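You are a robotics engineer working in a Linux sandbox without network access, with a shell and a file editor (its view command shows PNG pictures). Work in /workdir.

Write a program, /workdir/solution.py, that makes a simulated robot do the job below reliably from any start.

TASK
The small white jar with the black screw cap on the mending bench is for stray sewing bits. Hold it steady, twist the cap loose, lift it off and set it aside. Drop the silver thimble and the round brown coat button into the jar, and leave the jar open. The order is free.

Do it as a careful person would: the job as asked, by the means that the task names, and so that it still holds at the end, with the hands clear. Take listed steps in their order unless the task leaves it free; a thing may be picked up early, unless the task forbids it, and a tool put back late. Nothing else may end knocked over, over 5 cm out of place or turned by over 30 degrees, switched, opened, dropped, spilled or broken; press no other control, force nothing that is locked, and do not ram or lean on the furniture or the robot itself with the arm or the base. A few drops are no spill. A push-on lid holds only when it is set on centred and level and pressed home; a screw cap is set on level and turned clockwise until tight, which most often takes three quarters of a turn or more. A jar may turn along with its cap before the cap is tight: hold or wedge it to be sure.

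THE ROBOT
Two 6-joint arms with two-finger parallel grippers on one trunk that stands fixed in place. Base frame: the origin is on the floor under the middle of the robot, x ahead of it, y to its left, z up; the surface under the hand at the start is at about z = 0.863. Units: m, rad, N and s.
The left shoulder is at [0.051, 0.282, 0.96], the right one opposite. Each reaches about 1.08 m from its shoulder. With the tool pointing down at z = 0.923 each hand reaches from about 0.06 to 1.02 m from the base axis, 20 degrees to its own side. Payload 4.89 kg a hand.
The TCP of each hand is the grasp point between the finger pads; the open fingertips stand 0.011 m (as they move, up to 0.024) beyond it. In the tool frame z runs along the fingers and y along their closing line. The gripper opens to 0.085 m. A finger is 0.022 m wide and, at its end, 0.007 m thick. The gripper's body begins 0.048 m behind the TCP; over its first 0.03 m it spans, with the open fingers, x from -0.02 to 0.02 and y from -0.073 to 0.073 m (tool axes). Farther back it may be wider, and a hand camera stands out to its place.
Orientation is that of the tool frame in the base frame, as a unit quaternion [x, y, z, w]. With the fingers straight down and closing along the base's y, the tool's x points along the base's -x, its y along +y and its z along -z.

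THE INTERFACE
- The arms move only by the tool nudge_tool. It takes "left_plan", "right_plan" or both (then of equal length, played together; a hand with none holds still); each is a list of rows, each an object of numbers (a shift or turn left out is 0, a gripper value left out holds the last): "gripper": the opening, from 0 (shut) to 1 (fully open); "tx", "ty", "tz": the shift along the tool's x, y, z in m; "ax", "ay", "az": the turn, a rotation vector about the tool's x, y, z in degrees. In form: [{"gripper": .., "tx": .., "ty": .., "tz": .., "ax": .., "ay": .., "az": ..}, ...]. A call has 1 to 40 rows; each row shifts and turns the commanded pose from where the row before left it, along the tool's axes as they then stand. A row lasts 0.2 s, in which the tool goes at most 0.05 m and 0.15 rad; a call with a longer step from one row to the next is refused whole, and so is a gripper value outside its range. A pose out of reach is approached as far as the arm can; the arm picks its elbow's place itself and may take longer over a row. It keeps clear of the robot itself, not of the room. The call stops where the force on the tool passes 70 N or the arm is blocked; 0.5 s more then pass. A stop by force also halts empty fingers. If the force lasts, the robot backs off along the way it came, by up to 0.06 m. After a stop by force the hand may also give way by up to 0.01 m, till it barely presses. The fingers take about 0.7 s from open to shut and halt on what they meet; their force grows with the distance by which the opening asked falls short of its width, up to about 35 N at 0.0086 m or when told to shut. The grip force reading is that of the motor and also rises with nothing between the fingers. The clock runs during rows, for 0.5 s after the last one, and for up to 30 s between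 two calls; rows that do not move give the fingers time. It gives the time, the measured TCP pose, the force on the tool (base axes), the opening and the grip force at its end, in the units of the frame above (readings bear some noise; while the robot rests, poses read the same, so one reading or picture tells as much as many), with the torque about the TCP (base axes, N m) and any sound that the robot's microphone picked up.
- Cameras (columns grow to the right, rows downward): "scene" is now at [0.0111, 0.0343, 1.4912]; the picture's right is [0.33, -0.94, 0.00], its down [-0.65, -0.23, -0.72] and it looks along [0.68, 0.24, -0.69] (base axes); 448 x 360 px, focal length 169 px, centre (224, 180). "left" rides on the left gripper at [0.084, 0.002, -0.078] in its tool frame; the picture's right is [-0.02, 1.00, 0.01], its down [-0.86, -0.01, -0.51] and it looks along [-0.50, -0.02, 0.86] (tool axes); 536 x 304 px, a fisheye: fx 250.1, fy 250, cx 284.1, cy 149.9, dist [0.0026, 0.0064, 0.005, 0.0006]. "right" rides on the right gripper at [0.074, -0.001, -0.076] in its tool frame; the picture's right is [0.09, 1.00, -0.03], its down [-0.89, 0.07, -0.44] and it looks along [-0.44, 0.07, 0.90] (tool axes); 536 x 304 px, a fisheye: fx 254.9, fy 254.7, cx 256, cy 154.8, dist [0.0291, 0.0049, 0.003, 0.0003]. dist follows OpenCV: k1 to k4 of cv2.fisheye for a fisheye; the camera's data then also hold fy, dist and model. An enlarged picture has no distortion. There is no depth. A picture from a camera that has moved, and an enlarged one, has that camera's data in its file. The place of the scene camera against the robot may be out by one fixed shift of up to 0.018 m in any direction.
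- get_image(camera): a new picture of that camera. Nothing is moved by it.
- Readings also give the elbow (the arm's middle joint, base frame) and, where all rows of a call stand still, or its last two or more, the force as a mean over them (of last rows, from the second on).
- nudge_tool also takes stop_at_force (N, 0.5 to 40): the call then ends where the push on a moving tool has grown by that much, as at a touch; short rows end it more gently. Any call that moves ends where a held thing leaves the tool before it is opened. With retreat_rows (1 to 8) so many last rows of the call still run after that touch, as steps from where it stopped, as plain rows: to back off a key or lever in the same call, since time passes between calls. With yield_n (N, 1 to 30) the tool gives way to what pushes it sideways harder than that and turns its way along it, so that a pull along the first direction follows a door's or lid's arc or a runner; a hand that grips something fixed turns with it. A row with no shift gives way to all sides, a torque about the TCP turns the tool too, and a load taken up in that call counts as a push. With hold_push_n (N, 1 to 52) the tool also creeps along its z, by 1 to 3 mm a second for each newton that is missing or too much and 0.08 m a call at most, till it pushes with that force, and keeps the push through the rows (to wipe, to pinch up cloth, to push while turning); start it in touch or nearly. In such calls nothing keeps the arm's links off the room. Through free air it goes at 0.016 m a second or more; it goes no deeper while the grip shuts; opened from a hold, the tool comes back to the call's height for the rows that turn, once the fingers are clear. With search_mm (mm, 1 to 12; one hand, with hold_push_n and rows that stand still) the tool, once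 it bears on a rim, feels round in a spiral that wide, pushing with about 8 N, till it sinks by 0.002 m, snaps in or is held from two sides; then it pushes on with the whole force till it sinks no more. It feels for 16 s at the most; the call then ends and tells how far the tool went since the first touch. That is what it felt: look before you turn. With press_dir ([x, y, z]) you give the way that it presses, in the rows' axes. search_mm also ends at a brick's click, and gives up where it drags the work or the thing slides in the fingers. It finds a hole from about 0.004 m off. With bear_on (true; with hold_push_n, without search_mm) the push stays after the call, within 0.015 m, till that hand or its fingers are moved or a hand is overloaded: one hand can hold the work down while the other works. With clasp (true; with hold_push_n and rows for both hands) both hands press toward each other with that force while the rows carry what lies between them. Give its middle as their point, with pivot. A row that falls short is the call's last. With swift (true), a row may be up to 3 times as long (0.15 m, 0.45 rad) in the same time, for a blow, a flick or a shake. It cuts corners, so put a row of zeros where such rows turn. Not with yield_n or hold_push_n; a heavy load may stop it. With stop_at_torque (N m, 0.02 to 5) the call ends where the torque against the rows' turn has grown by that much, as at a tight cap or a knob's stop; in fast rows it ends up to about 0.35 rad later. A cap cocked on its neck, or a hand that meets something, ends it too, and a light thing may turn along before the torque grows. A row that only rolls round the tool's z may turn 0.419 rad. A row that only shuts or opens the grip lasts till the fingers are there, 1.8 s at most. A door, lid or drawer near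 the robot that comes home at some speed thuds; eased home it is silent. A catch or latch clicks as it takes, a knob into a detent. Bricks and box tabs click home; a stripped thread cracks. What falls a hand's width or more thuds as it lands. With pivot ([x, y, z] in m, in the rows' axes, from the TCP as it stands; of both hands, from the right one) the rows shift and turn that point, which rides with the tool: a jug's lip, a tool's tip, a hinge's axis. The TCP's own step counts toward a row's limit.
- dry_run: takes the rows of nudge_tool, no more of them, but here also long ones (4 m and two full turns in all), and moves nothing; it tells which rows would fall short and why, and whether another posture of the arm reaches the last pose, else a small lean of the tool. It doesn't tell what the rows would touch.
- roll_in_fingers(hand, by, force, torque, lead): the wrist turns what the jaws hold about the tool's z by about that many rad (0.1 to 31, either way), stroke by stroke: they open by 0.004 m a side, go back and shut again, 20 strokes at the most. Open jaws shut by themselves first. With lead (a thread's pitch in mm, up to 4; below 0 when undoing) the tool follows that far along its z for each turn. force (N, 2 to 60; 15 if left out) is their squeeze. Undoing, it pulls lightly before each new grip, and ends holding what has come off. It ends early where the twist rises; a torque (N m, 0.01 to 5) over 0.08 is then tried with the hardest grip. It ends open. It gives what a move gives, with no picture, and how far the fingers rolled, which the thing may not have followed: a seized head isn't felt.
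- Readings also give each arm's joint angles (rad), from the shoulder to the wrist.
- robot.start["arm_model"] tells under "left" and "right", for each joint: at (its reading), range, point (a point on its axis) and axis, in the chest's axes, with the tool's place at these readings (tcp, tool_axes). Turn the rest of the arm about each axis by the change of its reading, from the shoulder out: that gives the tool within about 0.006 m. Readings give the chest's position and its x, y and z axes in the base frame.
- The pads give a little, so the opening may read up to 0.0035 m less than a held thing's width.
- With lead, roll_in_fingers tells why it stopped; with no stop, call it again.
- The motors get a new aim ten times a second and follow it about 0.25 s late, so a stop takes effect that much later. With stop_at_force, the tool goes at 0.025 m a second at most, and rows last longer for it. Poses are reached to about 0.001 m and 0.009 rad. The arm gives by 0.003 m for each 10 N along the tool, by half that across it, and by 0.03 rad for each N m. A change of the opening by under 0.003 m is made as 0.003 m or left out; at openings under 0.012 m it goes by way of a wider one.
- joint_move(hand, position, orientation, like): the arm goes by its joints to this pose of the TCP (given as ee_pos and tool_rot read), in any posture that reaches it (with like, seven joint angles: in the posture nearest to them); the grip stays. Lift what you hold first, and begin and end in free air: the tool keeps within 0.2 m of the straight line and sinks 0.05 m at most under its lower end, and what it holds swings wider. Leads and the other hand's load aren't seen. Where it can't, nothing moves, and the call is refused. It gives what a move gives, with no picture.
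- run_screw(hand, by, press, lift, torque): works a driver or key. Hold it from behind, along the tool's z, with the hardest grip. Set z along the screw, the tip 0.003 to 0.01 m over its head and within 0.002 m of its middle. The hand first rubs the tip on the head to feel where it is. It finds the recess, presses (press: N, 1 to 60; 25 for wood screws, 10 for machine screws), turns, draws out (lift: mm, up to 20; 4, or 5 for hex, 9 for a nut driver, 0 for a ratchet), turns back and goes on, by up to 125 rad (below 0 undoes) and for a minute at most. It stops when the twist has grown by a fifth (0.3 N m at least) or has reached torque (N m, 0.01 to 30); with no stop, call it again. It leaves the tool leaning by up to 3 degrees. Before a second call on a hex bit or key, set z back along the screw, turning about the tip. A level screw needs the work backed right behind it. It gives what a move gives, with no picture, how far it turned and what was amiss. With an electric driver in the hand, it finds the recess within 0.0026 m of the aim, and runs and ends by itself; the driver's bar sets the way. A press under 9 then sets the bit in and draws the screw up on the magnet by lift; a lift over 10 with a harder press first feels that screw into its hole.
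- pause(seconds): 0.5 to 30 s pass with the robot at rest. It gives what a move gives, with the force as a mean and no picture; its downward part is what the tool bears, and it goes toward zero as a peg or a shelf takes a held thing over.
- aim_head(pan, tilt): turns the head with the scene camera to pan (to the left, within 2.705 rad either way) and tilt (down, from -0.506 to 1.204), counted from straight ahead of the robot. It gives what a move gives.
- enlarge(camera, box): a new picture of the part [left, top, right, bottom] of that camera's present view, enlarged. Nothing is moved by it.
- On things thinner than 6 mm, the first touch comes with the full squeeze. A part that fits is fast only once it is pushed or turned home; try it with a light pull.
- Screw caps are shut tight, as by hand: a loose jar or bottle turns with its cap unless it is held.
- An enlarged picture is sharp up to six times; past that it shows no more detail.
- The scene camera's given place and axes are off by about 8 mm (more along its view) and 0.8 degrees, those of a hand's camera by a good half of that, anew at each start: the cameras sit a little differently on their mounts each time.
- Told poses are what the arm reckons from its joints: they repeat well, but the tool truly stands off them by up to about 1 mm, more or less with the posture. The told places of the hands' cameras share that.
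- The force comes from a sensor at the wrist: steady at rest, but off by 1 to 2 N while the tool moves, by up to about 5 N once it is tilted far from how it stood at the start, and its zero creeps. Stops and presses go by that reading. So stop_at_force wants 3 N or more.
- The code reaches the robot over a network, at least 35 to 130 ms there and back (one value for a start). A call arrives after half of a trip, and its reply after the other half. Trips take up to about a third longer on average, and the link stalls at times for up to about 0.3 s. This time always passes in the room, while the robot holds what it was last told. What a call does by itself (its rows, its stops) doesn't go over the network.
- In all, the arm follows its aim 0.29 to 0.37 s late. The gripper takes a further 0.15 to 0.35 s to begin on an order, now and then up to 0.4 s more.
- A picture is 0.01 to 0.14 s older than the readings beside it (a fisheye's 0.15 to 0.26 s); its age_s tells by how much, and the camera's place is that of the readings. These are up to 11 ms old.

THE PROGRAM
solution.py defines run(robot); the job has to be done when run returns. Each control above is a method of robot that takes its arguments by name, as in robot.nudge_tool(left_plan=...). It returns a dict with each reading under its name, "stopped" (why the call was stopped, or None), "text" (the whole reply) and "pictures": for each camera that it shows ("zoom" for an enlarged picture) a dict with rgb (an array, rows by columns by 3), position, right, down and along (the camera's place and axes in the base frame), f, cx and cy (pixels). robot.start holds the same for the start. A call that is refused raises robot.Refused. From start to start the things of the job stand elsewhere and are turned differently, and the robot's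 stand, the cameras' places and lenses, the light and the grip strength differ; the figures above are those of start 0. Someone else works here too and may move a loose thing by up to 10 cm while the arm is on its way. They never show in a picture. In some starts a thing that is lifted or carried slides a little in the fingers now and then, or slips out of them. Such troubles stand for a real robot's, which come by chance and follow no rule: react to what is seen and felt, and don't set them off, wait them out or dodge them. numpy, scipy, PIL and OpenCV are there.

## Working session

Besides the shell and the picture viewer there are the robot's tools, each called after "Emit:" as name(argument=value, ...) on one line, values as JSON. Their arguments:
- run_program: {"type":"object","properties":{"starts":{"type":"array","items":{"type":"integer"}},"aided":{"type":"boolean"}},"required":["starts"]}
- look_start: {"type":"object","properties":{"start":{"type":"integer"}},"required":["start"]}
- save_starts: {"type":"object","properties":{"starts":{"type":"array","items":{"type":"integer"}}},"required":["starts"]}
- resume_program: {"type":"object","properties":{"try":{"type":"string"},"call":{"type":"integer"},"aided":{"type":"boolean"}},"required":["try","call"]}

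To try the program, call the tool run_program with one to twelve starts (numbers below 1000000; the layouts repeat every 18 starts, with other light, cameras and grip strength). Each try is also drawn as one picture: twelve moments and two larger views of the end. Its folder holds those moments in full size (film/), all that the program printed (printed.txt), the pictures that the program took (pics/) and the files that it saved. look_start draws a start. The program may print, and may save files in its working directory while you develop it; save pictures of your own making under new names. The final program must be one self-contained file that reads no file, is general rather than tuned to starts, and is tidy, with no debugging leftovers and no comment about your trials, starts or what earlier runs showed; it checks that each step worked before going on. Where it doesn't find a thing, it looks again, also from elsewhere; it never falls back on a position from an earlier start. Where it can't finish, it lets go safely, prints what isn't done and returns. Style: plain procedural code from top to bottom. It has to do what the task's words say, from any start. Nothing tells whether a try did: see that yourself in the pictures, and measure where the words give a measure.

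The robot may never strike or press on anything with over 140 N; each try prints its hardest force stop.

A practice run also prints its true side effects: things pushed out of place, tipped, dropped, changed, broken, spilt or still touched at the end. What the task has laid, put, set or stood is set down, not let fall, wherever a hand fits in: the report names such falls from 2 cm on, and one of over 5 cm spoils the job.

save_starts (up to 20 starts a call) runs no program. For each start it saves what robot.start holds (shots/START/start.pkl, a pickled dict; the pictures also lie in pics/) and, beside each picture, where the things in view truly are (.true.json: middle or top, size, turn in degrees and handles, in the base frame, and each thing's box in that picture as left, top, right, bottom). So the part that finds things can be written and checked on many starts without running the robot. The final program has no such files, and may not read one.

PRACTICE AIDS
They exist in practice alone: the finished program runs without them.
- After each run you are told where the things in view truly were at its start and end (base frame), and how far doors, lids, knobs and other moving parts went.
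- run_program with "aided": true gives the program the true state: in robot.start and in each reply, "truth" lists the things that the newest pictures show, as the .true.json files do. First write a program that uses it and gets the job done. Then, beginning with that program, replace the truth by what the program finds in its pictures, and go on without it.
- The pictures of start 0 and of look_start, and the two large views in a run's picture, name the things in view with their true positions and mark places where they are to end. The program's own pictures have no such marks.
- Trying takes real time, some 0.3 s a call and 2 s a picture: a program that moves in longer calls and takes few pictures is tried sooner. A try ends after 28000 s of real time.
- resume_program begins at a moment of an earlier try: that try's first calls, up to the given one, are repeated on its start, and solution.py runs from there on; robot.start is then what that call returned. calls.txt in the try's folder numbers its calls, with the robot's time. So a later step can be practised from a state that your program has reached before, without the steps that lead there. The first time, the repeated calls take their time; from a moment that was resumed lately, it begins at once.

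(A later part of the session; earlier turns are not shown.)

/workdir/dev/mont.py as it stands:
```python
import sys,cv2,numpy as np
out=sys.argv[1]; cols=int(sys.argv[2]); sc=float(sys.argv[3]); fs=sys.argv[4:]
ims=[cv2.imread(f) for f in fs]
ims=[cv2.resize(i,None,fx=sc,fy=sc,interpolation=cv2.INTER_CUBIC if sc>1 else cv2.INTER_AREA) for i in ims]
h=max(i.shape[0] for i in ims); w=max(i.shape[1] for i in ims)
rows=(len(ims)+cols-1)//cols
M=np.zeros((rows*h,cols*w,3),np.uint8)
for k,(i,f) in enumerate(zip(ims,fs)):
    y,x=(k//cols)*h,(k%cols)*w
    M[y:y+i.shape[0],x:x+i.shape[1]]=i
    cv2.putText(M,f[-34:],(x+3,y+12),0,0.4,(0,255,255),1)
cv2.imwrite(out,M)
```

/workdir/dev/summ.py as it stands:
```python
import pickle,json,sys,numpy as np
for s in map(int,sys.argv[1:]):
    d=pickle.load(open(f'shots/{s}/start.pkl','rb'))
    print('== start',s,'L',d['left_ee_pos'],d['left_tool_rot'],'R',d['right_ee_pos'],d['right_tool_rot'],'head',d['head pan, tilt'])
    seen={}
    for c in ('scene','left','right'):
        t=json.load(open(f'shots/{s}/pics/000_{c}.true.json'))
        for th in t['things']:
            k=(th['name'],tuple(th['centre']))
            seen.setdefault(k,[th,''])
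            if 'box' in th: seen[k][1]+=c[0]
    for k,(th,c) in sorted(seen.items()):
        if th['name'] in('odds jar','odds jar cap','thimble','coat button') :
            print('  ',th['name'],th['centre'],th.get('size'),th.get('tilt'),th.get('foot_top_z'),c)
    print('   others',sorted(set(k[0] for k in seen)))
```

View /workdir/dev/m1.png

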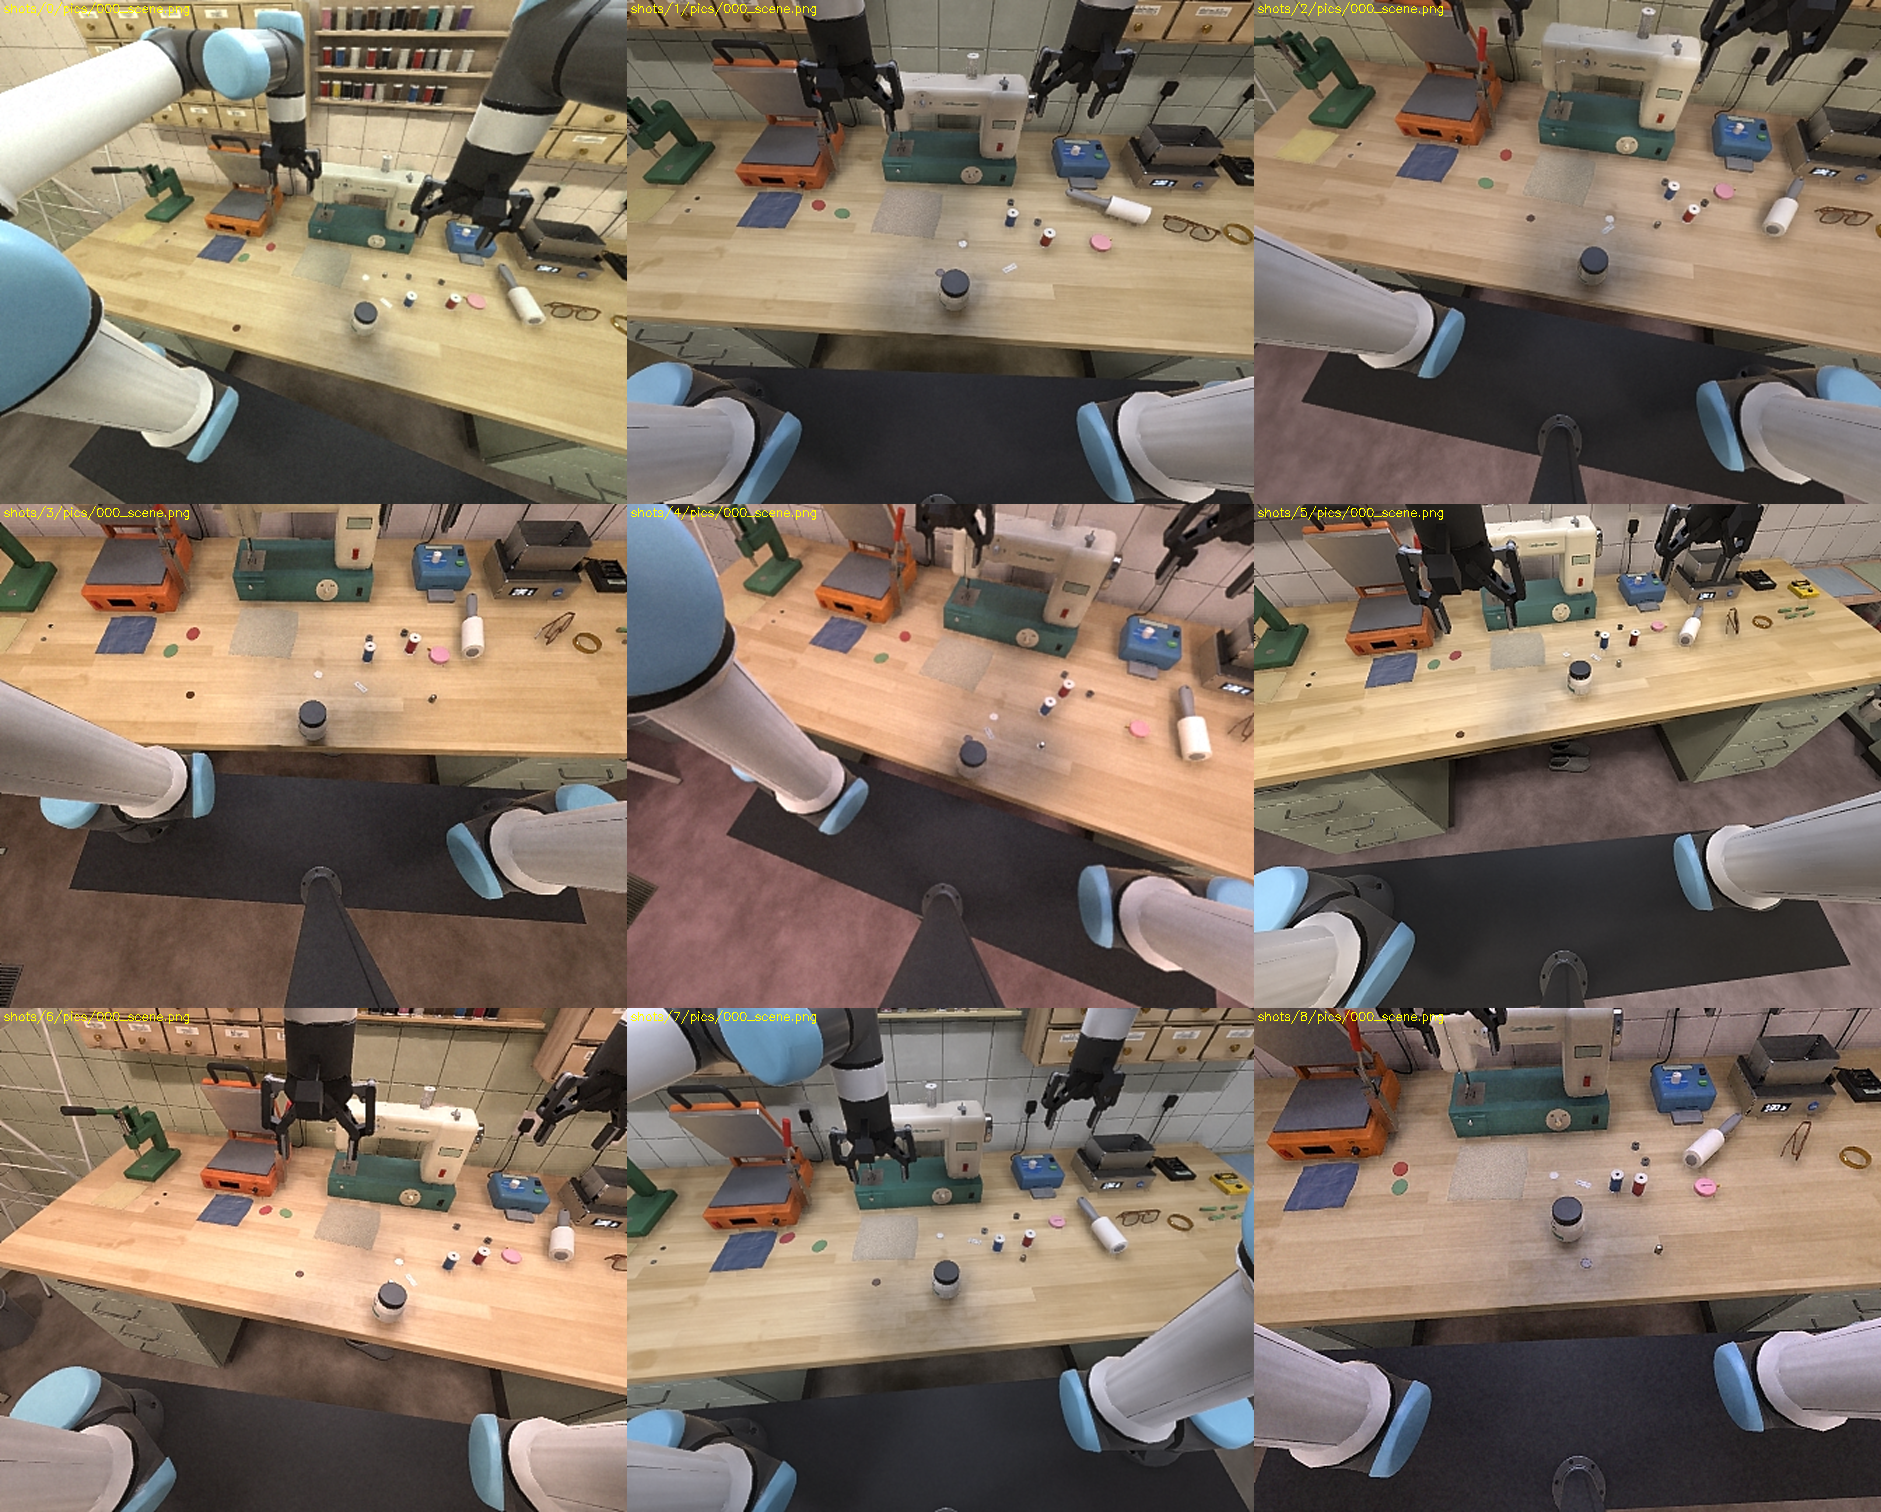

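View /workdir/dev/m2.png

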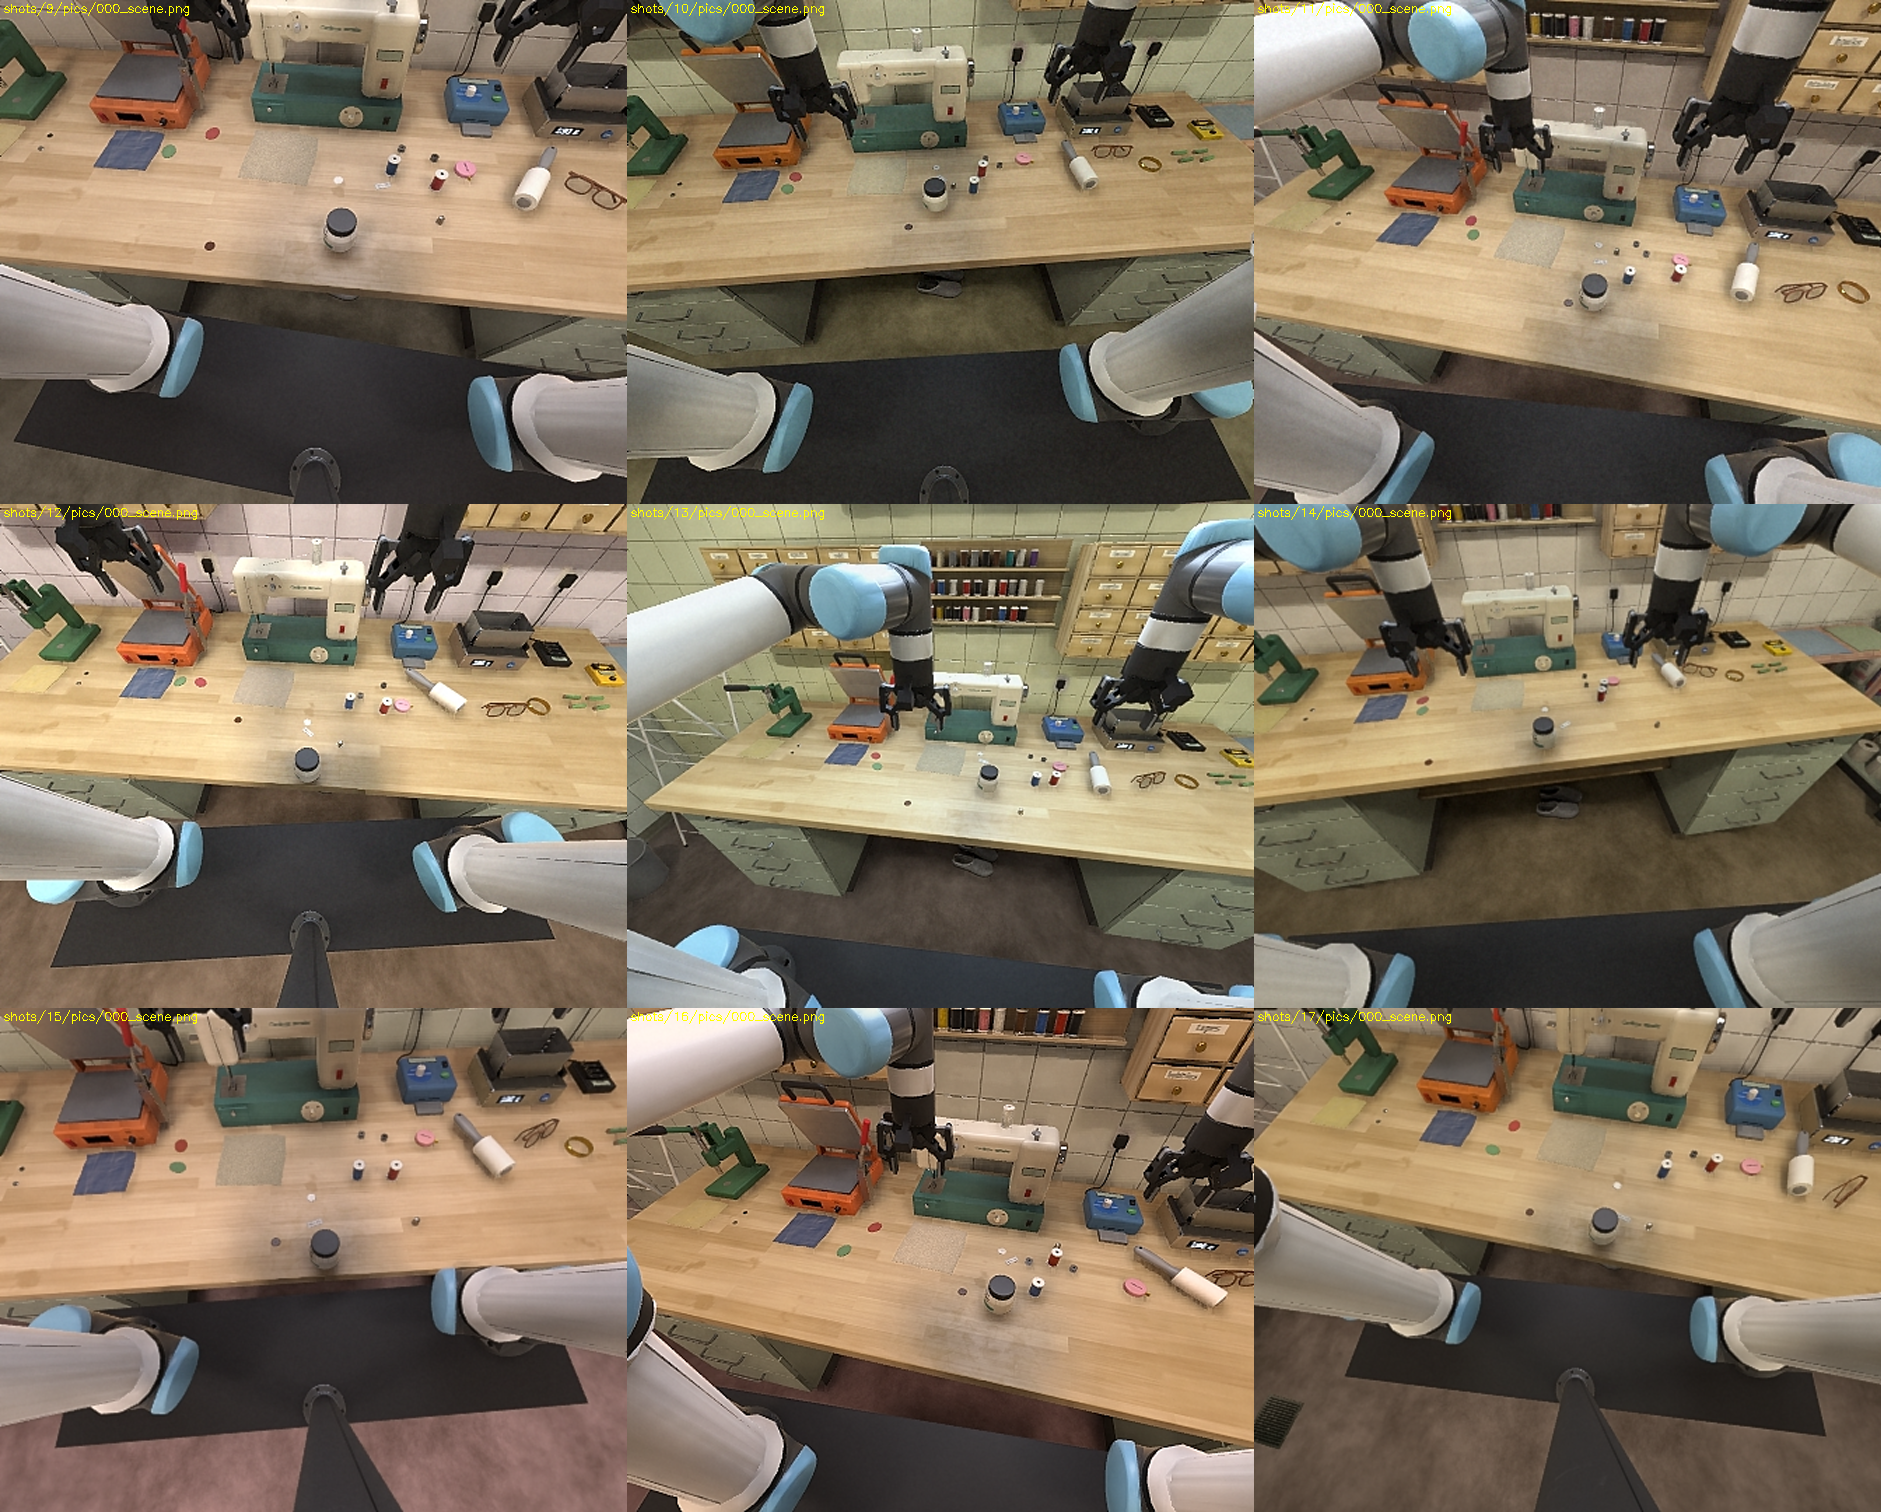

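```bash
cd /workdir && python3 dev/mont.py dev/m1.png 2 1.7 shots/{1,4,8}/pics/000_{left,right}.png
```

```text
(no output)
```

View /workdir/dev/m1.png

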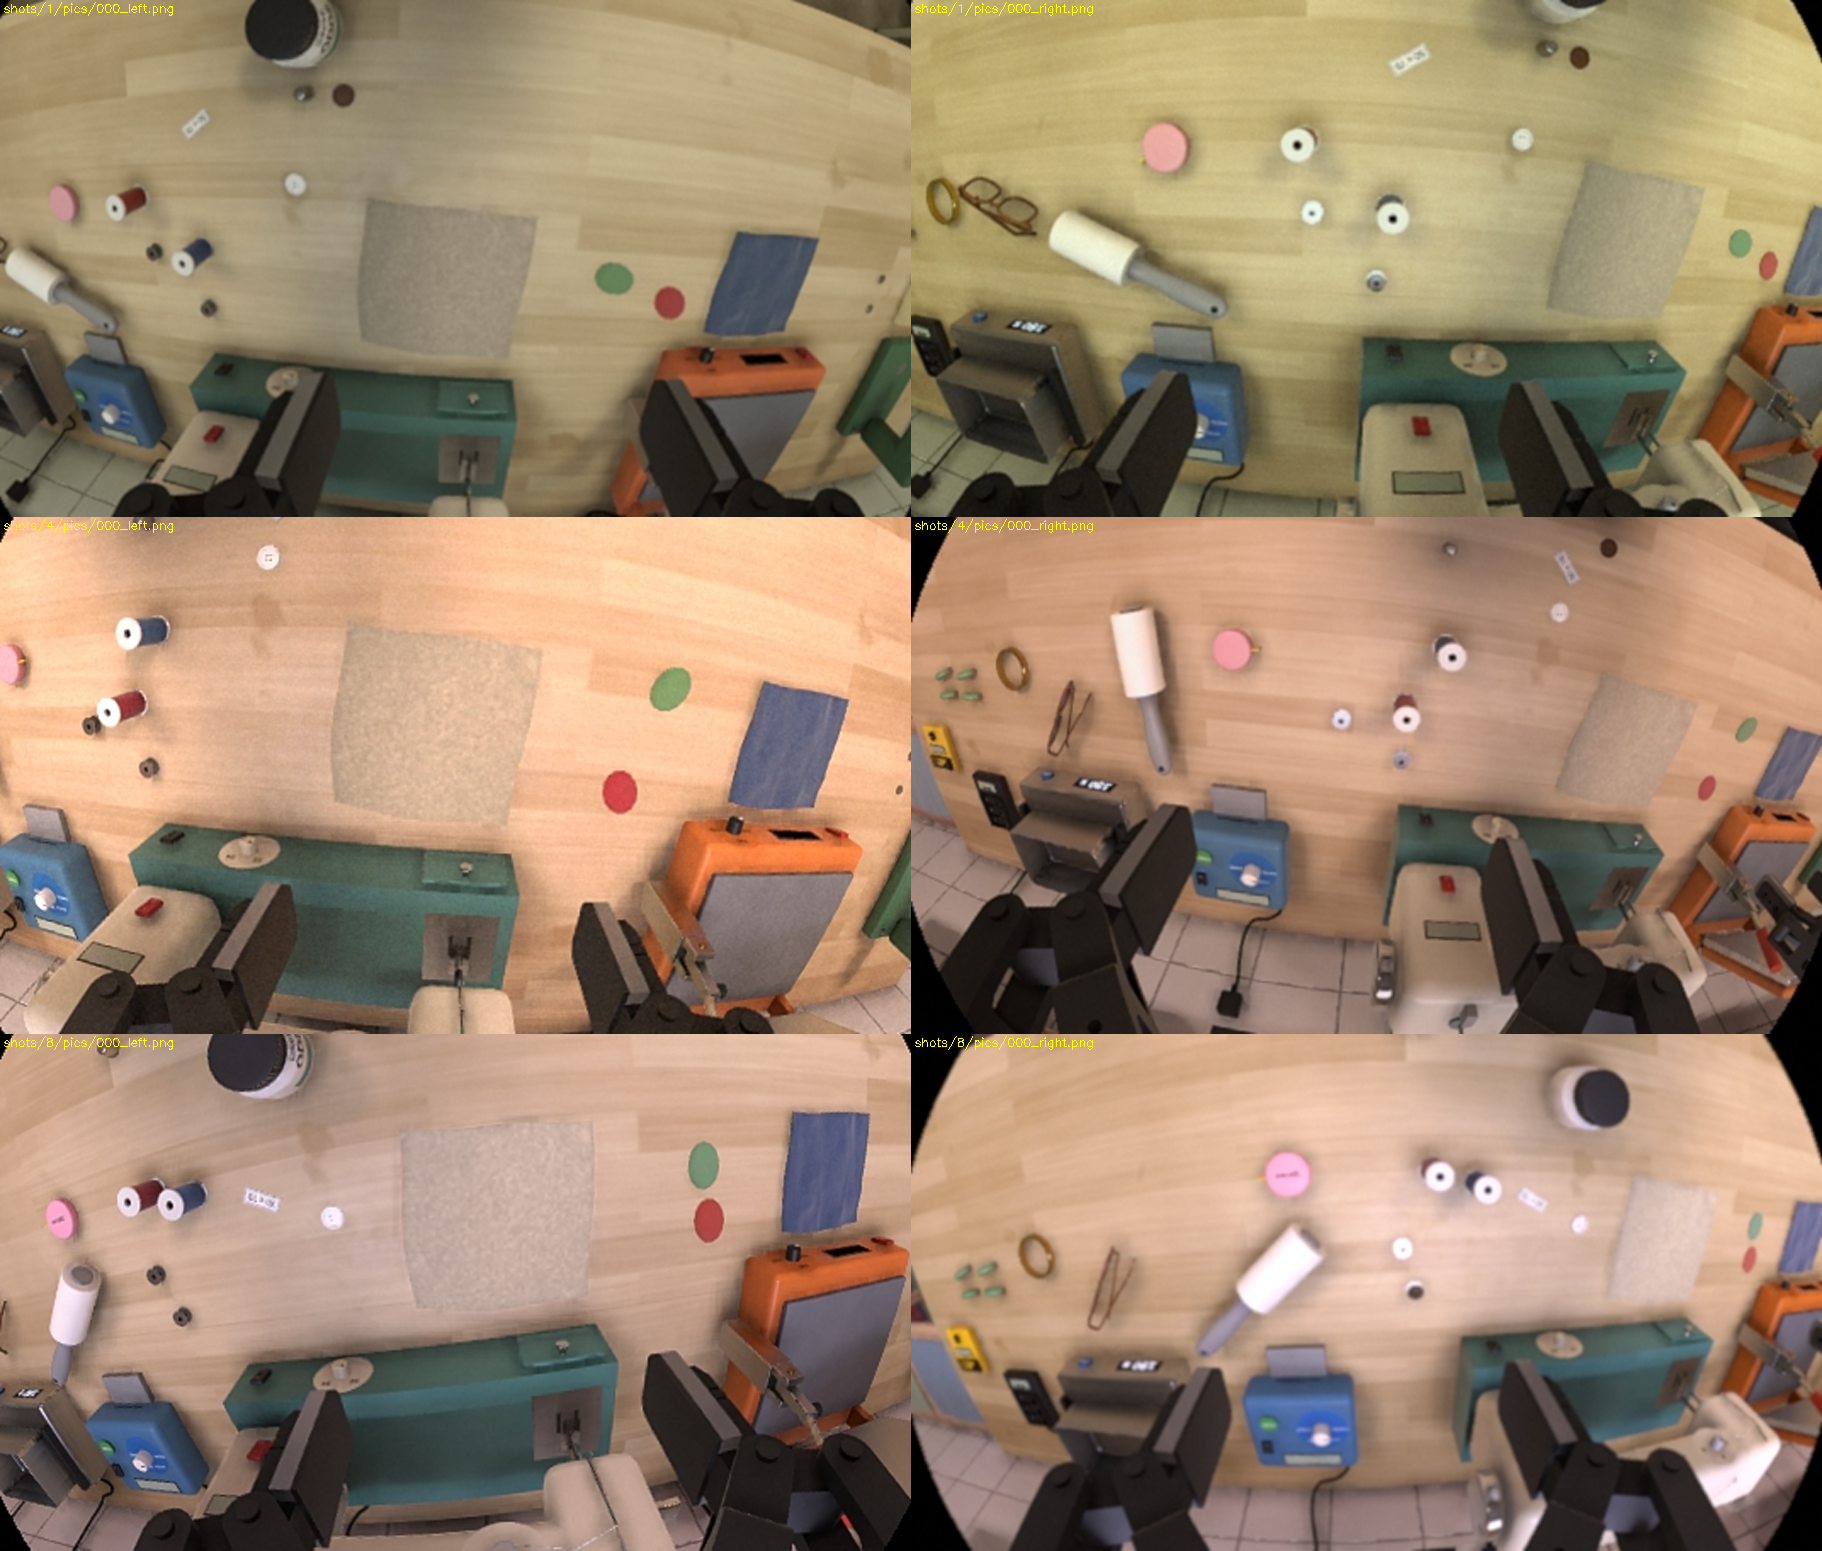

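Emit:
look_start(start=1)

```text
time: 0.0
left_ee_pos: [0.4516, 0.1445, 1.2013]
left_tool_rot: [0.0, 1.0, 0.0, 0.0]
left_wrist_force: [0.0, 0.0, 0.0]
left_torque: [0.0, 0.0, 0.0]
left_gripper_width: 0.0852
left_gripper_force: 0.1
left_joint angles: [0.33, -0.065, 0.0, 1.484, 1.419, 1.571, 0.33]
left_elbow: [0.031, 0.4219, 1.3839]
right_ee_pos: [0.5209, -0.2068, 1.1977]
right_tool_rot: [0.0, 1.0, 0.0, 0.0]
right_wrist_force: [0.0, 0.0, 0.0]
right_torque: [0.0, 0.0, 0.0]
right_gripper_width: 0.0852
right_gripper_force: 0.0
right_joint angles: [0.166, 0.003, 0.0, 1.428, 1.431, 1.571, 0.166]
right_elbow: [0.0598, -0.413, 1.3851]
chest position: [0.0002, -0.0001, 0.9601]
chest axes: [[1.0, 0.0, 0.0], [0.0, 1.0, 0.0], [0.0, 0.0, 1.0]]
head pan, tilt: [0.042, 0.955]
pictures: runs/002_start1/pics/000_scene.png, runs/002_start1/pics/000_right.png, runs/002_start1/pics/000_left.png
```

Emit:
save_starts(starts=[18,19,20,21,22,23,24,25,26,27,28,29,30,31,32,33,34,35,36,37])

```text
shots/18: start.pkl, pics/000_scene.true.json, pics/000_right.true.json, pics/000_left.true.json
shots/19: start.pkl, pics/000_scene.true.json, pics/000_right.true.json, pics/000_left.true.json
shots/20: start.pkl, pics/000_scene.true.json, pics/000_right.true.json, pics/000_left.true.json
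shots/21: start.pkl, pics/000_scene.true.json, pics/000_right.true.json, pics/000_left.true.json
shots/22: start.pkl, pics/000_scene.true.json, pics/000_right.true.json, pics/000_left.true.json
shots/23: start.pkl, pics/000_scene.true.json, pics/000_right.true.json, pics/000_left.true.json
shots/24: start.pkl, pics/000_scene.true.json, pics/000_right.true.json, pics/000_left.true.json
shots/25: start.pkl, pics/000_scene.true.json, pics/000_right.true.json, pics/000_left.true.json
shots/26: start.pkl, pics/000_scene.true.json, pics/000_right.true.json, pics/000_left.true.json
shots/27: start.pkl, pics/000_scene.true.json, pics/000_right.true.json, pics/000_left.true.json
shots/28: start.pkl, pics/000_scene.true.json, pics/000_right.true.json, pics/000_left.true.json
shots/29: start.pkl, pics/000_scene.true.json, pics/000_right.true.json, pics/000_left.true.json
shots/30: start.pkl, pics/000_scene.true.json, pics/000_right.true.json, pics/000_left.true.json
shots/31: start.pkl, pics/000_scene.true.json, pics/000_right.true.json, pics/000_left.true.json
shots/32: start.pkl, pics/000_scene.true.json, pics/000_right.true.json, pics/000_left.true.json
shots/33: start.pkl, pics/000_scene.true.json, pics/000_right.true.json, pics/000_left.true.json
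shots/34: start.pkl, pics/000_scene.true.json, pics/000_right.true.json, pics/000_left.true.json
shots/35: start.pkl, pics/000_scene.true.json, pics/000_right.true.json, pics/000_left.true.json
shots/36: start.pkl, pics/000_scene.true.json, pics/000_right.true.json, pics/000_left.true.json
shots/37: start.pkl, pics/000_scene.true.json, pics/000_right.true.json, pics/000_left.true.json
```

```bash
cd /workdir && python3 dev/summ.py 0 18 36 1 19 37 10 28 | grep -v others; cat > dev/cams.py <<'E'
import pickle,json,sys,numpy as np
from scipy.spatial.transform import Rotation as R
np.set_printoptions(precision=3,suppress=True,linewidth=160)
A=[];S=[];sizes={}
for s in range(38):
    d=pickle.load(open(f'shots/{s}/start.pkl','rb'))
    for h in('left','right'):
        p=d['pictures'][h];Rm=R.from_quat(d[h+'_tool_rot']).as_matrix()
        A.append(np.r_[Rm.T@(p['position']-d[h+'_ee_pos']),Rm.T@p['along'],Rm.T@p['right'],p['f'],p['cx'],p['cy'],p['rgb'].shape[:2]])
    p=d['pictures']['scene'];S.append(np.r_[p['position'],p['f'],p['cx'],p['cy'],p['rgb'].shape[:2],'dist' in p])
    for c in ('scene','left','right'):
        for th in json.load(open(f'shots/{s}/pics/000_{c}.true.json'))['things']:
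            if 'size' in th: sizes.setdefault(th['name'],set()).add(tuple(th['size'])+(th['tilt'],))
A=np.array(A);S=np.array(S)
print(A.min(0));print(A.max(0));print(A.mean(0));print(A.std(0));print(S.min(0));print(S.max(0))
for k,v in sizes.items(): print(k,v)
E
python3 dev/cams.py
```

```text
== start 0 L [0.4989, 0.2551, 1.2142] [0.0, 1.0, 0.0, 0.0] R [0.3778, -0.0855, 1.244] [0.0, 1.0, -0.001, 0.0] head [0.339, 0.763]
   coat button [0.264, 0.353, 0.865] [0.024, 0.023, 0.003] 0 [0.863, 0.866] lr
   coat button [0.577, 0.034, 0.865] [0.024, 0.023, 0.003] 0 [0.863, 0.866] lr
   odds jar [0.396, 0.011, 0.9] [0.072, 0.072, 0.073] 0 [0.863, 0.936] slr
   odds jar cap [0.396, 0.011, 0.932] [0.061, 0.061, 0.015] 0 [0.925, 0.94] slr
   thimble [0.606, -0.027, 0.873] [0.018, 0.018, 0.019] 0 [0.863, 0.882] lr
== start 18 L [0.4708, 0.3037, 1.2415] [0.001, 1.0, 0.0, 0.0] R [0.4507, -0.1474, 1.2093] [0.0, 1.0, 0.0, 0.0] head [0.518, 0.96]
   coat button [0.264, 0.353, 0.865] [0.024, 0.023, 0.003] 0 [0.863, 0.866] lr
   odds jar [0.396, 0.011, 0.9] [0.072, 0.072, 0.073] 0 [0.863, 0.936] slr
   odds jar cap [0.396, 0.011, 0.932] [0.061, 0.061, 0.015] 0 [0.925, 0.94] slr
   thimble [0.606, -0.027, 0.873] [0.018, 0.018, 0.019] 0 [0.863, 0.882] lr
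== start 36 L [0.4781, 0.2933, 1.1641] [0.0, 1.0, 0.0, 0.0] R [0.3752, -0.0996, 1.2391] [0.001, 1.0, 0.001, 0.001] head [0.171, 1.0]
   coat button [0.264, 0.353, 0.865] [0.024, 0.023, 0.003] 0 [0.863, 0.866] slr
   coat button [0.577, 0.034, 0.865] [0.024, 0.023, 0.003] 0 [0.863, 0.866] lr
   odds jar [0.396, 0.011, 0.9] [0.072, 0.072, 0.073] 0 [0.863, 0.936] slr
   odds jar cap [0.396, 0.011, 0.932] [0.061, 0.061, 0.015] 0 [0.925, 0.94] slr
   thimble [0.606, -0.027, 0.873] [0.018, 0.018, 0.019] 0 [0.863, 0.882] lr
== start 1 L [0.4516, 0.1445, 1.2013] [0.0, 1.0, 0.0, 0.0] R [0.5209, -0.2068, 1.1977] [0.0, 1.0, 0.0, 0.0] head [0.042, 0.955]
   coat button [0.387, 0.013, 0.853] [0.024, 0.023, 0.003] 0 [0.852, 0.855] slr
   odds jar [0.32, -0.022, 0.888] [0.072, 0.072, 0.073] 0 [0.852, 0.925] slr
   odds jar cap [0.32, -0.022, 0.921] [0.061, 0.061, 0.015] 0 [0.913, 0.928] slr
   thimble [0.383, -0.026, 0.861] [0.018, 0.018, 0.019] 0 [0.852, 0.871] lr
== start 19 L [0.5121, 0.2268, 1.1691] [0.0, 1.0, -0.001, -0.002] R [0.6097, -0.355, 1.1423] [0.0, 1.0, 0.0, -0.001] head [0.112, 1.201]
   coat button [0.387, 0.013, 0.853] [0.024, 0.023, 0.003] 0 [0.852, 0.855] slr
   odds jar [0.32, -0.022, 0.888] [0.072, 0.072, 0.073] 0 [0.852, 0.925] slr
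   thimble [0.383, -0.026, 0.861] [0.018, 0.018, 0.019] 0 [0.852, 0.871] lr
== start 37 L [0.5352, 0.1673, 1.1825] [-0.001, 1.0, 0.0, -0.001] R [0.5135, -0.2253, 1.1633] [0.0, 1.0, 0.0, 0.0] head [-0.349, 1.058]
   coat button [0.387, 0.013, 0.853] [0.024, 0.023, 0.003] 0 [0.852, 0.855] lr
   odds jar [0.32, -0.022, 0.888] [0.072, 0.072, 0.073] 0 [0.852, 0.925] slr
   thimble [0.383, -0.026, 0.861] [0.018, 0.018, 0.019] 0 [0.852, 0.871] lr
== start 10 L [0.5227, 0.2046, 1.1427] [-0.001, 1.0, -0.001, 0.001] R [0.5543, -0.3048, 1.1795] [0.0, 1.0, 0.0, 0.0] head [-0.066, 0.969]
   coat button [0.51, 0.066, 0.852] [0.024, 0.023, 0.003] 0 [0.85, 0.853] lr
   odds jar [0.597, -0.014, 0.887] [0.072, 0.072, 0.073] 0 [0.85, 0.923] slr
   odds jar cap [0.597, -0.014, 0.919] [0.061, 0.061, 0.015] 0 [0.912, 0.927] slr
   thimble [0.665, -0.075, 0.86] [0.018, 0.018, 0.019] 0 [0.85, 0.87] r
== start 28 L [0.502, 0.2481, 1.2054] [0.0, 1.0, 0.0, 0.0] R [0.4989, -0.2542, 1.2108] [0.0, 1.0, 0.0, 0.0] head [0.073, 0.707]
   coat button [0.51, 0.066, 0.852] [0.024, 0.023, 0.003] 0 [0.85, 0.853] lr
   odds jar [0.597, -0.014, 0.887] [0.072, 0.072, 0.073] 0 [0.85, 0.923] slr
   odds jar cap [0.597, -0.014, 0.919] [0.061, 0.061, 0.015] 0 [0.912, 0.927] slr
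   thimble [0.665, -0.074, 0.86] [0.018, 0.018, 0.019] 0 [0.85, 0.87] lr
[  0.074  -0.006  -0.084  -0.508  -0.067   0.861  -0.115   0.993  -0.102 229.8   251.9   142.9   304.    536.   ]
[  0.088   0.006  -0.076  -0.353   0.068   0.935   0.111   1.      0.091 273.6   284.1   161.1   304.    536.   ]
[  0.08    0.     -0.08   -0.44    0.006   0.896   0.01    0.997  -0.002 250.417 268.653 151.174 304.    536.   ]
[ 0.003  0.004  0.002  0.043  0.039  0.021  0.057  0.002  0.045 10.77   7.943  4.524  0.     0.   ]
[ -0.02   -0.027   1.454 167.1   224.    180.    360.    448.      0.   ]
[  0.023   0.044   1.503 227.8   224.    180.    360.    448.      0.   ]
odds jar {(0.072, 0.072, 0.073, 0)}
thimble {(0.018, 0.018, 0.019, 0), (0.018, 0.018, 0.018, 0), (0.019, 0.019, 0.019, 0), (0.019, 0.019, 0.02, 0)}
coat button {(0.024, 0.023, 0.003, 0)}
odds jar cap {(0.061, 0.061, 0.015, 0)}
thread spool {(0.03, 0.03, 0.05, 0)}
size tab {(0.04, 0.016, 0.001, 0)}
iron-on patch {(0.05, 0.037, 0.002, 0)}
empty bobbin {(0.02, 0.018, 0.012, 0)}
sewing machine {(0.4, 0.17, 0.315, 0)}
sewing tape measure {(0.063, 0.053, 0.015, 0), (0.062, 0.052, 0.015, 0), (0.065, 0.054, 0.016, 0), (0.064, 0.053, 0.016, 0), (0.067, 0.056, 0.014, 0), (0.063, 0.053, 0.016, 180), (0.059, 0.049, 0.014, 0), (0.065, 0.055, 0.014, 180), (0.059, 0.05, 0.014, 180), (0.064, 0.054, 0.016, 0), (0.06, 0.051, 0.014, 0), (0.057, 0.048, 0.014, 0), (0.061, 0.051, 0.015, 0)}
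lint roller {(0.217, 0.051, 0.051, 0)}
```

```bash
cd /workdir && cat > dev/kin.py <<'E'
import pickle,numpy as np
from scipy.spatial.transform import Rotation as Rot
from scipy.optimize import least_squares
np.set_printoptions(precision=3,suppress=True,linewidth=160)
d=pickle.load(open('/workdir/shots/0/start.pkl','rb'))
def fk(hand,q):
    m=d['arm_model'][hand]; R=np.eye(3); t=np.array(d['chest position']); pts=[]
    for i in range(7):
        a=np.array(m['axis'][i]);p=np.array(m['point'][i])
        pts.append(R@p+t)
        Ri=Rot.from_rotvec(a*(q[i]-m['at'][i])).as_matrix()
        t=t+R@(p-Ri@p);R=R@Ri
    return R@np.array(m['tcp'])+t,R@np.array(m['tool_axes']).T,np.array(pts)
def ik(hand,p,R,q0):
    def f(q):
        P,Q,_=fk(hand,q); return np.r_[P-p,0.3*Rot.from_matrix(Q@R.T).as_rotvec(),1e-4*(q-q0)]
    r=least_squares(f,q0); return r.x,np.abs(r.fun[:6]).max()
def frame(az,tilt):
    # az: azimuth of the fingers, tilt: below horizontal
    z=np.array([np.cos(az)*np.cos(tilt),np.sin(az)*np.cos(tilt),-np.sin(tilt)])
    x=np.array([np.cos(az)*np.sin(tilt),np.sin(az)*np.sin(tilt),np.cos(tilt)])
    return np.c_[x,np.cross(z,x),z]
if __name__=='__main__':
  for jar in ([0.233,0.037],[0.239,-0.029],[0.373,-0.112],[0.396,0.011],[0.649,-0.082]):
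    for az in (-70,-80,-90,-100,-110):
        q=np.array(d['arm_model']['left']['at'])
        p0=np.array(d['left_ee_pos']);p=np.r_[jar,0.89]
        for s in np.linspace(0,1,8): q,e=ik('left',p0+(p-p0)*s,frame(np.radians(-180+(az+180)*s),np.pi/2),q)
        for t in np.linspace(90,15,16): q,e=ik('left',p,frame(np.radians(az),np.radians(t)),q)
        _,_,pts=fk('left',q)
        print(jar,az,q,round(e,4),'w1',pts[4]-[0,0,.86],'w2',pts[5]-[0,0,.86],'el',pts[3])
E
python3 dev/kin.py
```

```text
[0.233, 0.037] -70 [0.259 1.238 0.    2.826 5.196 0.655 2.785] 0.0 w1 [0.145 0.39  0.002] w2 [0.112 0.268 0.002] el [0.447 0.311 1.099]
[0.233, 0.037] -80 [0.132 1.189 0.    2.863 4.896 0.4   2.455] 0.0 w1 [0.143 0.402 0.018] w2 [0.127 0.276 0.018] el [0.45  0.361 1.118]
[0.233, 0.037] -90 [0.085 0.852 0.    2.918 4.075 0.275 1.887] 0.0 w1 [0.149 0.405 0.063] w2 [0.138 0.279 0.063] el [0.378 0.386 1.24 ]
[0.233, 0.037] -100 [ 0.085  0.223 -0.     2.824  2.725  0.276  1.237] 0.0 w1 [0.19  0.402 0.124] w2 [0.179 0.275 0.124] el [0.153 0.405 1.375]
[0.233, 0.037] -110 [0.112 0.114 0.    2.646 2.039 0.351 0.819] 0.0 w1 [0.253 0.391 0.159] w2 [0.238 0.265 0.159] el [0.107 0.408 1.382]
[0.239, -0.029] -70 [0.597 0.926 0.    2.637 4.815 0.97  2.957] 0.0 w1 [ 0.205  0.314 -0.002] w2 [ 0.133  0.208 -0.002] el [0.337 0.223 1.215]
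[0.239, -0.029] -80 [ 0.462  0.907 -0.     2.64   4.694  0.681  2.805] 0.0 w1 [0.218 0.333 0.001] w2 [0.162 0.22  0.001] el [0.357 0.264 1.222]
[0.239, -0.029] -90 [ 0.378  0.849 -0.     2.636  4.427  0.456  2.563] 0.0 w1 [0.231 0.345 0.012] w2 [0.184 0.227 0.012] el [0.354 0.296 1.241]
[0.239, -0.029] -100 [0.336 0.701 0.    2.647 3.889 0.307 2.133] 0.0 w1 [0.241 0.349 0.041] w2 [0.199 0.23  0.041] el [0.317 0.323 1.285]
[0.239, -0.029] -110 [ 0.327  0.41  -0.     2.604  2.932  0.263  1.485] 0.0 w1 [0.265 0.343 0.101] w2 [0.225 0.223 0.101] el [0.218 0.359 1.35 ]
[0.373, -0.112] -70 [0.579 0.822 0.    2.262 4.332 0.953 2.95 ] 0.0 w1 [ 0.336  0.232 -0.002] w2 [ 0.267  0.125 -0.002] el [0.317 0.244 1.249]
[0.373, -0.112] -80 [0.5   0.816 0.    2.237 4.219 0.716 2.829] 0.0 w1 [0.359 0.249 0.001] w2 [0.298 0.137 0.001] el [0.328 0.265 1.251]
[0.373, -0.112] -90 [0.446 0.8   0.    2.205 4.02  0.512 2.645] 0.0 w1 [0.38  0.259 0.008] w2 [0.325 0.145 0.008] el [0.332 0.282 1.256]
[0.373, -0.112] -100 [0.414 0.753 0.    2.184 3.661 0.353 2.327] 0.0 w1 [0.396 0.265 0.026] w2 [0.345 0.148 0.026] el [0.323 0.297 1.27 ]
[0.373, -0.112] -110 [ 0.401  0.635 -0.     2.159  2.986  0.267  1.77 ] 0.0 w1 [0.412 0.263 0.074] w2 [0.363 0.146 0.073] el [0.29  0.315 1.302]
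[0.396, 0.011] -70 [ 0.202  0.821 -0.     2.495  4.413  0.604  2.743] 0.0 w1 [0.297 0.364 0.004] w2 [0.271 0.24  0.004] el [0.363 0.351 1.25 ]
[0.396, 0.011] -80 [ 0.145  0.766 -0.     2.481  4.112  0.41   2.478] 0.0 w1 [0.31  0.376 0.017] w2 [0.291 0.251 0.016] el [0.351 0.37  1.266]
[0.396, 0.011] -90 [ 0.119  0.628 -0.     2.48   3.525  0.287  2.003] 0.0 w1 [0.32  0.382 0.052] w2 [0.305 0.256 0.052] el [0.307 0.383 1.304]
[0.396, 0.011] -100 [0.116 0.427 0.    2.401 2.612 0.268 1.347] 0.0 w1 [0.354 0.379 0.114] w2 [0.34  0.253 0.114] el [0.234 0.393 1.347]
[0.396, 0.011] -110 [0.129 0.387 0.    2.223 1.927 0.34  0.859] 0.0 w1 [0.415 0.367 0.156] w2 [0.399 0.241 0.156] el [0.218 0.392 1.354]
[0.649, -0.082] -70 [0.274 0.943 0.    1.72  3.803 0.669 2.796] 0.0 w1 [0.563 0.271 0.002] w2 [0.529 0.149 0.002] el [0.389 0.32  1.21 ]
[0.649, -0.082] -80 [0.239 0.946 0.    1.669 3.598 0.485 2.609] 0.0 w1 [0.585 0.285 0.009] w2 [0.555 0.161 0.009] el [0.393 0.332 1.208]
[0.649, -0.082] -90 [0.219 0.923 0.    1.634 3.237 0.339 2.28 ] 0.0 w1 [0.601 0.293 0.03 ] w2 [0.573 0.169 0.03 ] el [0.389 0.34  1.217]
[0.649, -0.082] -100 [ 0.211  0.855 -0.     1.586  2.575  0.264  1.71 ] 0.0 w1 [0.619 0.293 0.079] w2 [0.593 0.169 0.079] el [0.372 0.346 1.239]
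[0.649, -0.082] -110 [0.214 0.845 0.    1.4   1.778 0.294 1.086] 0.0 w1 [0.669 0.281 0.138] w2 [0.642 0.157 0.138] el [0.369 0.346 1.242]
```

```bash
cd /workdir && cat > dev/bench.py <<'E'
import pickle,json,sys,numpy as np
np.set_printoptions(precision=3,suppress=True,linewidth=160)
L={}
for s in range(38):
    for c in ('scene','left','right'):
        for th in json.load(open(f'shots/{s}/pics/000_{c}.true.json'))['things']:
            l=L.setdefault(s%18,[])
            if not any(t['name']==th['name'] and np.linalg.norm(np.subtract(t['centre'],th['centre']))<0.01 for t in l): l.append(th)
pickle.dump(L,open('dev/layouts.pkl','wb'))
def get(l,n): return [t for t in l if t['name']==n]
for k,l in L.items():
    a=get(l,'thread tension dial'); b=get(l,'shuttle cover'); c=get(l,'heat press clamp lever');w=get(l,'sewing machine handwheel')
    if b: ax=np.array([-b[0]['axis'][1],b[0]['axis'][0]]);o=np.array(b[0]['pivot'][:2]);off=np.zeros(2)
    elif a: ax=np.array(a[0]['axis'][:2]);o=np.array(a[0]['pivot'][:2]);off=np.array([0.039,-0.077])
    elif c: ax=np.array(c[0]['axis'][:2]);o=np.array(c[0]['pivot'][:2]);off=np.array([0.04,0.22])
    else: continue
    ax/=np.linalg.norm(ax);M=np.array([ax,[-ax[1],ax[0]]])
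    print(k,'yaw',round(np.degrees(np.arctan2(ax[1],ax[0]))),'robot',M@(-o)+off,*[(n,*[(M@(np.array(t['centre'][:2])-o)+off).round(2).tolist() for t in get(l,n)]) for n in('odds jar','thimble','coat button','empty bobbin','thread spool')])
E
python3 dev/bench.py | sed "s/'//g; s/odds //; s/coat //; s/empty //; s/thread //"
```

```text
0 yaw 5 robot [-0.73  -0.182] (jar, [-0.33, -0.21]) (thimble, [-0.13, -0.26]) (button, [-0.44, 0.15], [-0.15, -0.2]) (bobbin, [-0.12, -0.34], [-0.11, -0.45]) (spool, [-0.23, -0.34], [0.11, -0.2], [-0.21, -0.46])
1 yaw -2 robot [-0.71  -0.169] (jar, [-0.39, -0.18]) (thimble, [-0.33, -0.18]) (button, [-0.32, -0.14]) (bobbin, [-0.14, -0.41], [-0.07, -0.34]) (spool, [-0.15, -0.33], [-0.22, -0.42], [0.11, -0.2])
2 yaw 1 robot [-0.677 -0.16 ] (jar, [-0.41, -0.17]) (thimble, [-0.24, -0.33]) (button, [-0.28, 0.01]) (bobbin,) (spool, [0.11, -0.2], [-0.21, -0.41], [-0.14, -0.36])
3 yaw 2 robot [-0.708 -0.221] (jar, [-0.43, -0.19]) (thimble, [-0.34, -0.49]) (button, [-0.34, 0.13], [-0.27, -0.2]) (bobbin, [-0.15, -0.34], [-0.12, -0.44]) (spool, [-0.21, -0.33], [-0.18, -0.45])
4 yaw -1 robot [-0.67 -0.22] (jar, [-0.44, -0.18]) (thimble, [-0.32, -0.34]) (button, [-0.37, -0.15]) (bobbin,) (spool, [0.11, -0.2], [-0.21, -0.32], [-0.14, -0.36])
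7 yaw 1 robot [-0.705 -0.153] (jar, [-0.32, -0.2]) (thimble, [-0.25, -0.42]) (button, [-0.29, -0.02], [-0.14, -0.2]) (bobbin, [-0.08, -0.45], [-0.13, -0.34]) (spool, [-0.19, -0.45], [-0.2, -0.36], [0.11, -0.2])
8 yaw 1 robot [-0.698 -0.215] (jar, [-0.31, -0.22]) (thimble, [-0.38, -0.41]) (button, [-0.39, -0.26], [-0.15, -0.2]) (bobbin, [-0.12, -0.43], [-0.07, -0.41]) (spool, [-0.21, -0.39], [-0.2, -0.34])
9 yaw 3 robot [-0.729 -0.205] (jar, [-0.36, -0.21]) (thimble, [-0.29, -0.44]) (button, [-0.41, 0.07], [-0.19, -0.2]) (bobbin, [-0.09, -0.45], [-0.07, -0.36]) (spool, [-0.19, -0.44], [-0.15, -0.33])
10 yaw 1 robot [-0.864 -0.196] (jar, [-0.27, -0.22]) (thimble, [-0.2, -0.28]) (button, [-0.35, -0.14]) (bobbin, [-0.11, -0.45], [-0.07, -0.41]) (spool, [-0.22, -0.34], [-0.15, -0.38])
11 yaw -5 robot [-0.7  -0.25] (jar, [-0.3, -0.25]) (thimble, [-0.12, -0.31]) (button, [-0.32, -0.19]) (bobbin, [-0.11, -0.4]) (spool, [0.11, -0.2], [-0.19, -0.48], [-0.22, -0.34])
12 yaw -6 robot [-0.726 -0.24 ] (jar, [-0.44, -0.21]) (thimble, [-0.35, -0.3]) (button, [-0.28, 0.02]) (bobbin, [-0.15, -0.37], [-0.09, -0.45]) (spool, [-0.21, -0.44], [-0.19, -0.33], [0.11, -0.2])
15 yaw -1 robot [-0.669 -0.194] (jar, [-0.43, -0.22]) (thimble, [-0.36, -0.45]) (button, [-0.39, -0.1], [-0.27, -0.2]) (bobbin, [-0.08, -0.42]) (spool, [0.11, -0.2], [-0.21, -0.42])
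16 yaw -4 robot [-0.728 -0.218] (jar, [-0.28, -0.25]) (thimble, [-0.05, -0.4]) (button, [-0.27, -0.16], [-0.1, -0.25]) (bobbin, [-0.13, -0.44], [-0.13, -0.32]) (spool, [-0.12, -0.39], [-0.23, -0.34], [0.11, -0.2])
17 yaw -6 robot [-0.707 -0.182] (jar, [-0.41, -0.18]) (thimble, [-0.37, -0.3]) (button, [-0.39, 0.02]) (bobbin, [-0.1, -0.41], [-0.11, -0.33]) (spool, [-0.14, -0.45], [-0.19, -0.32], [0.11, -0.2])
```

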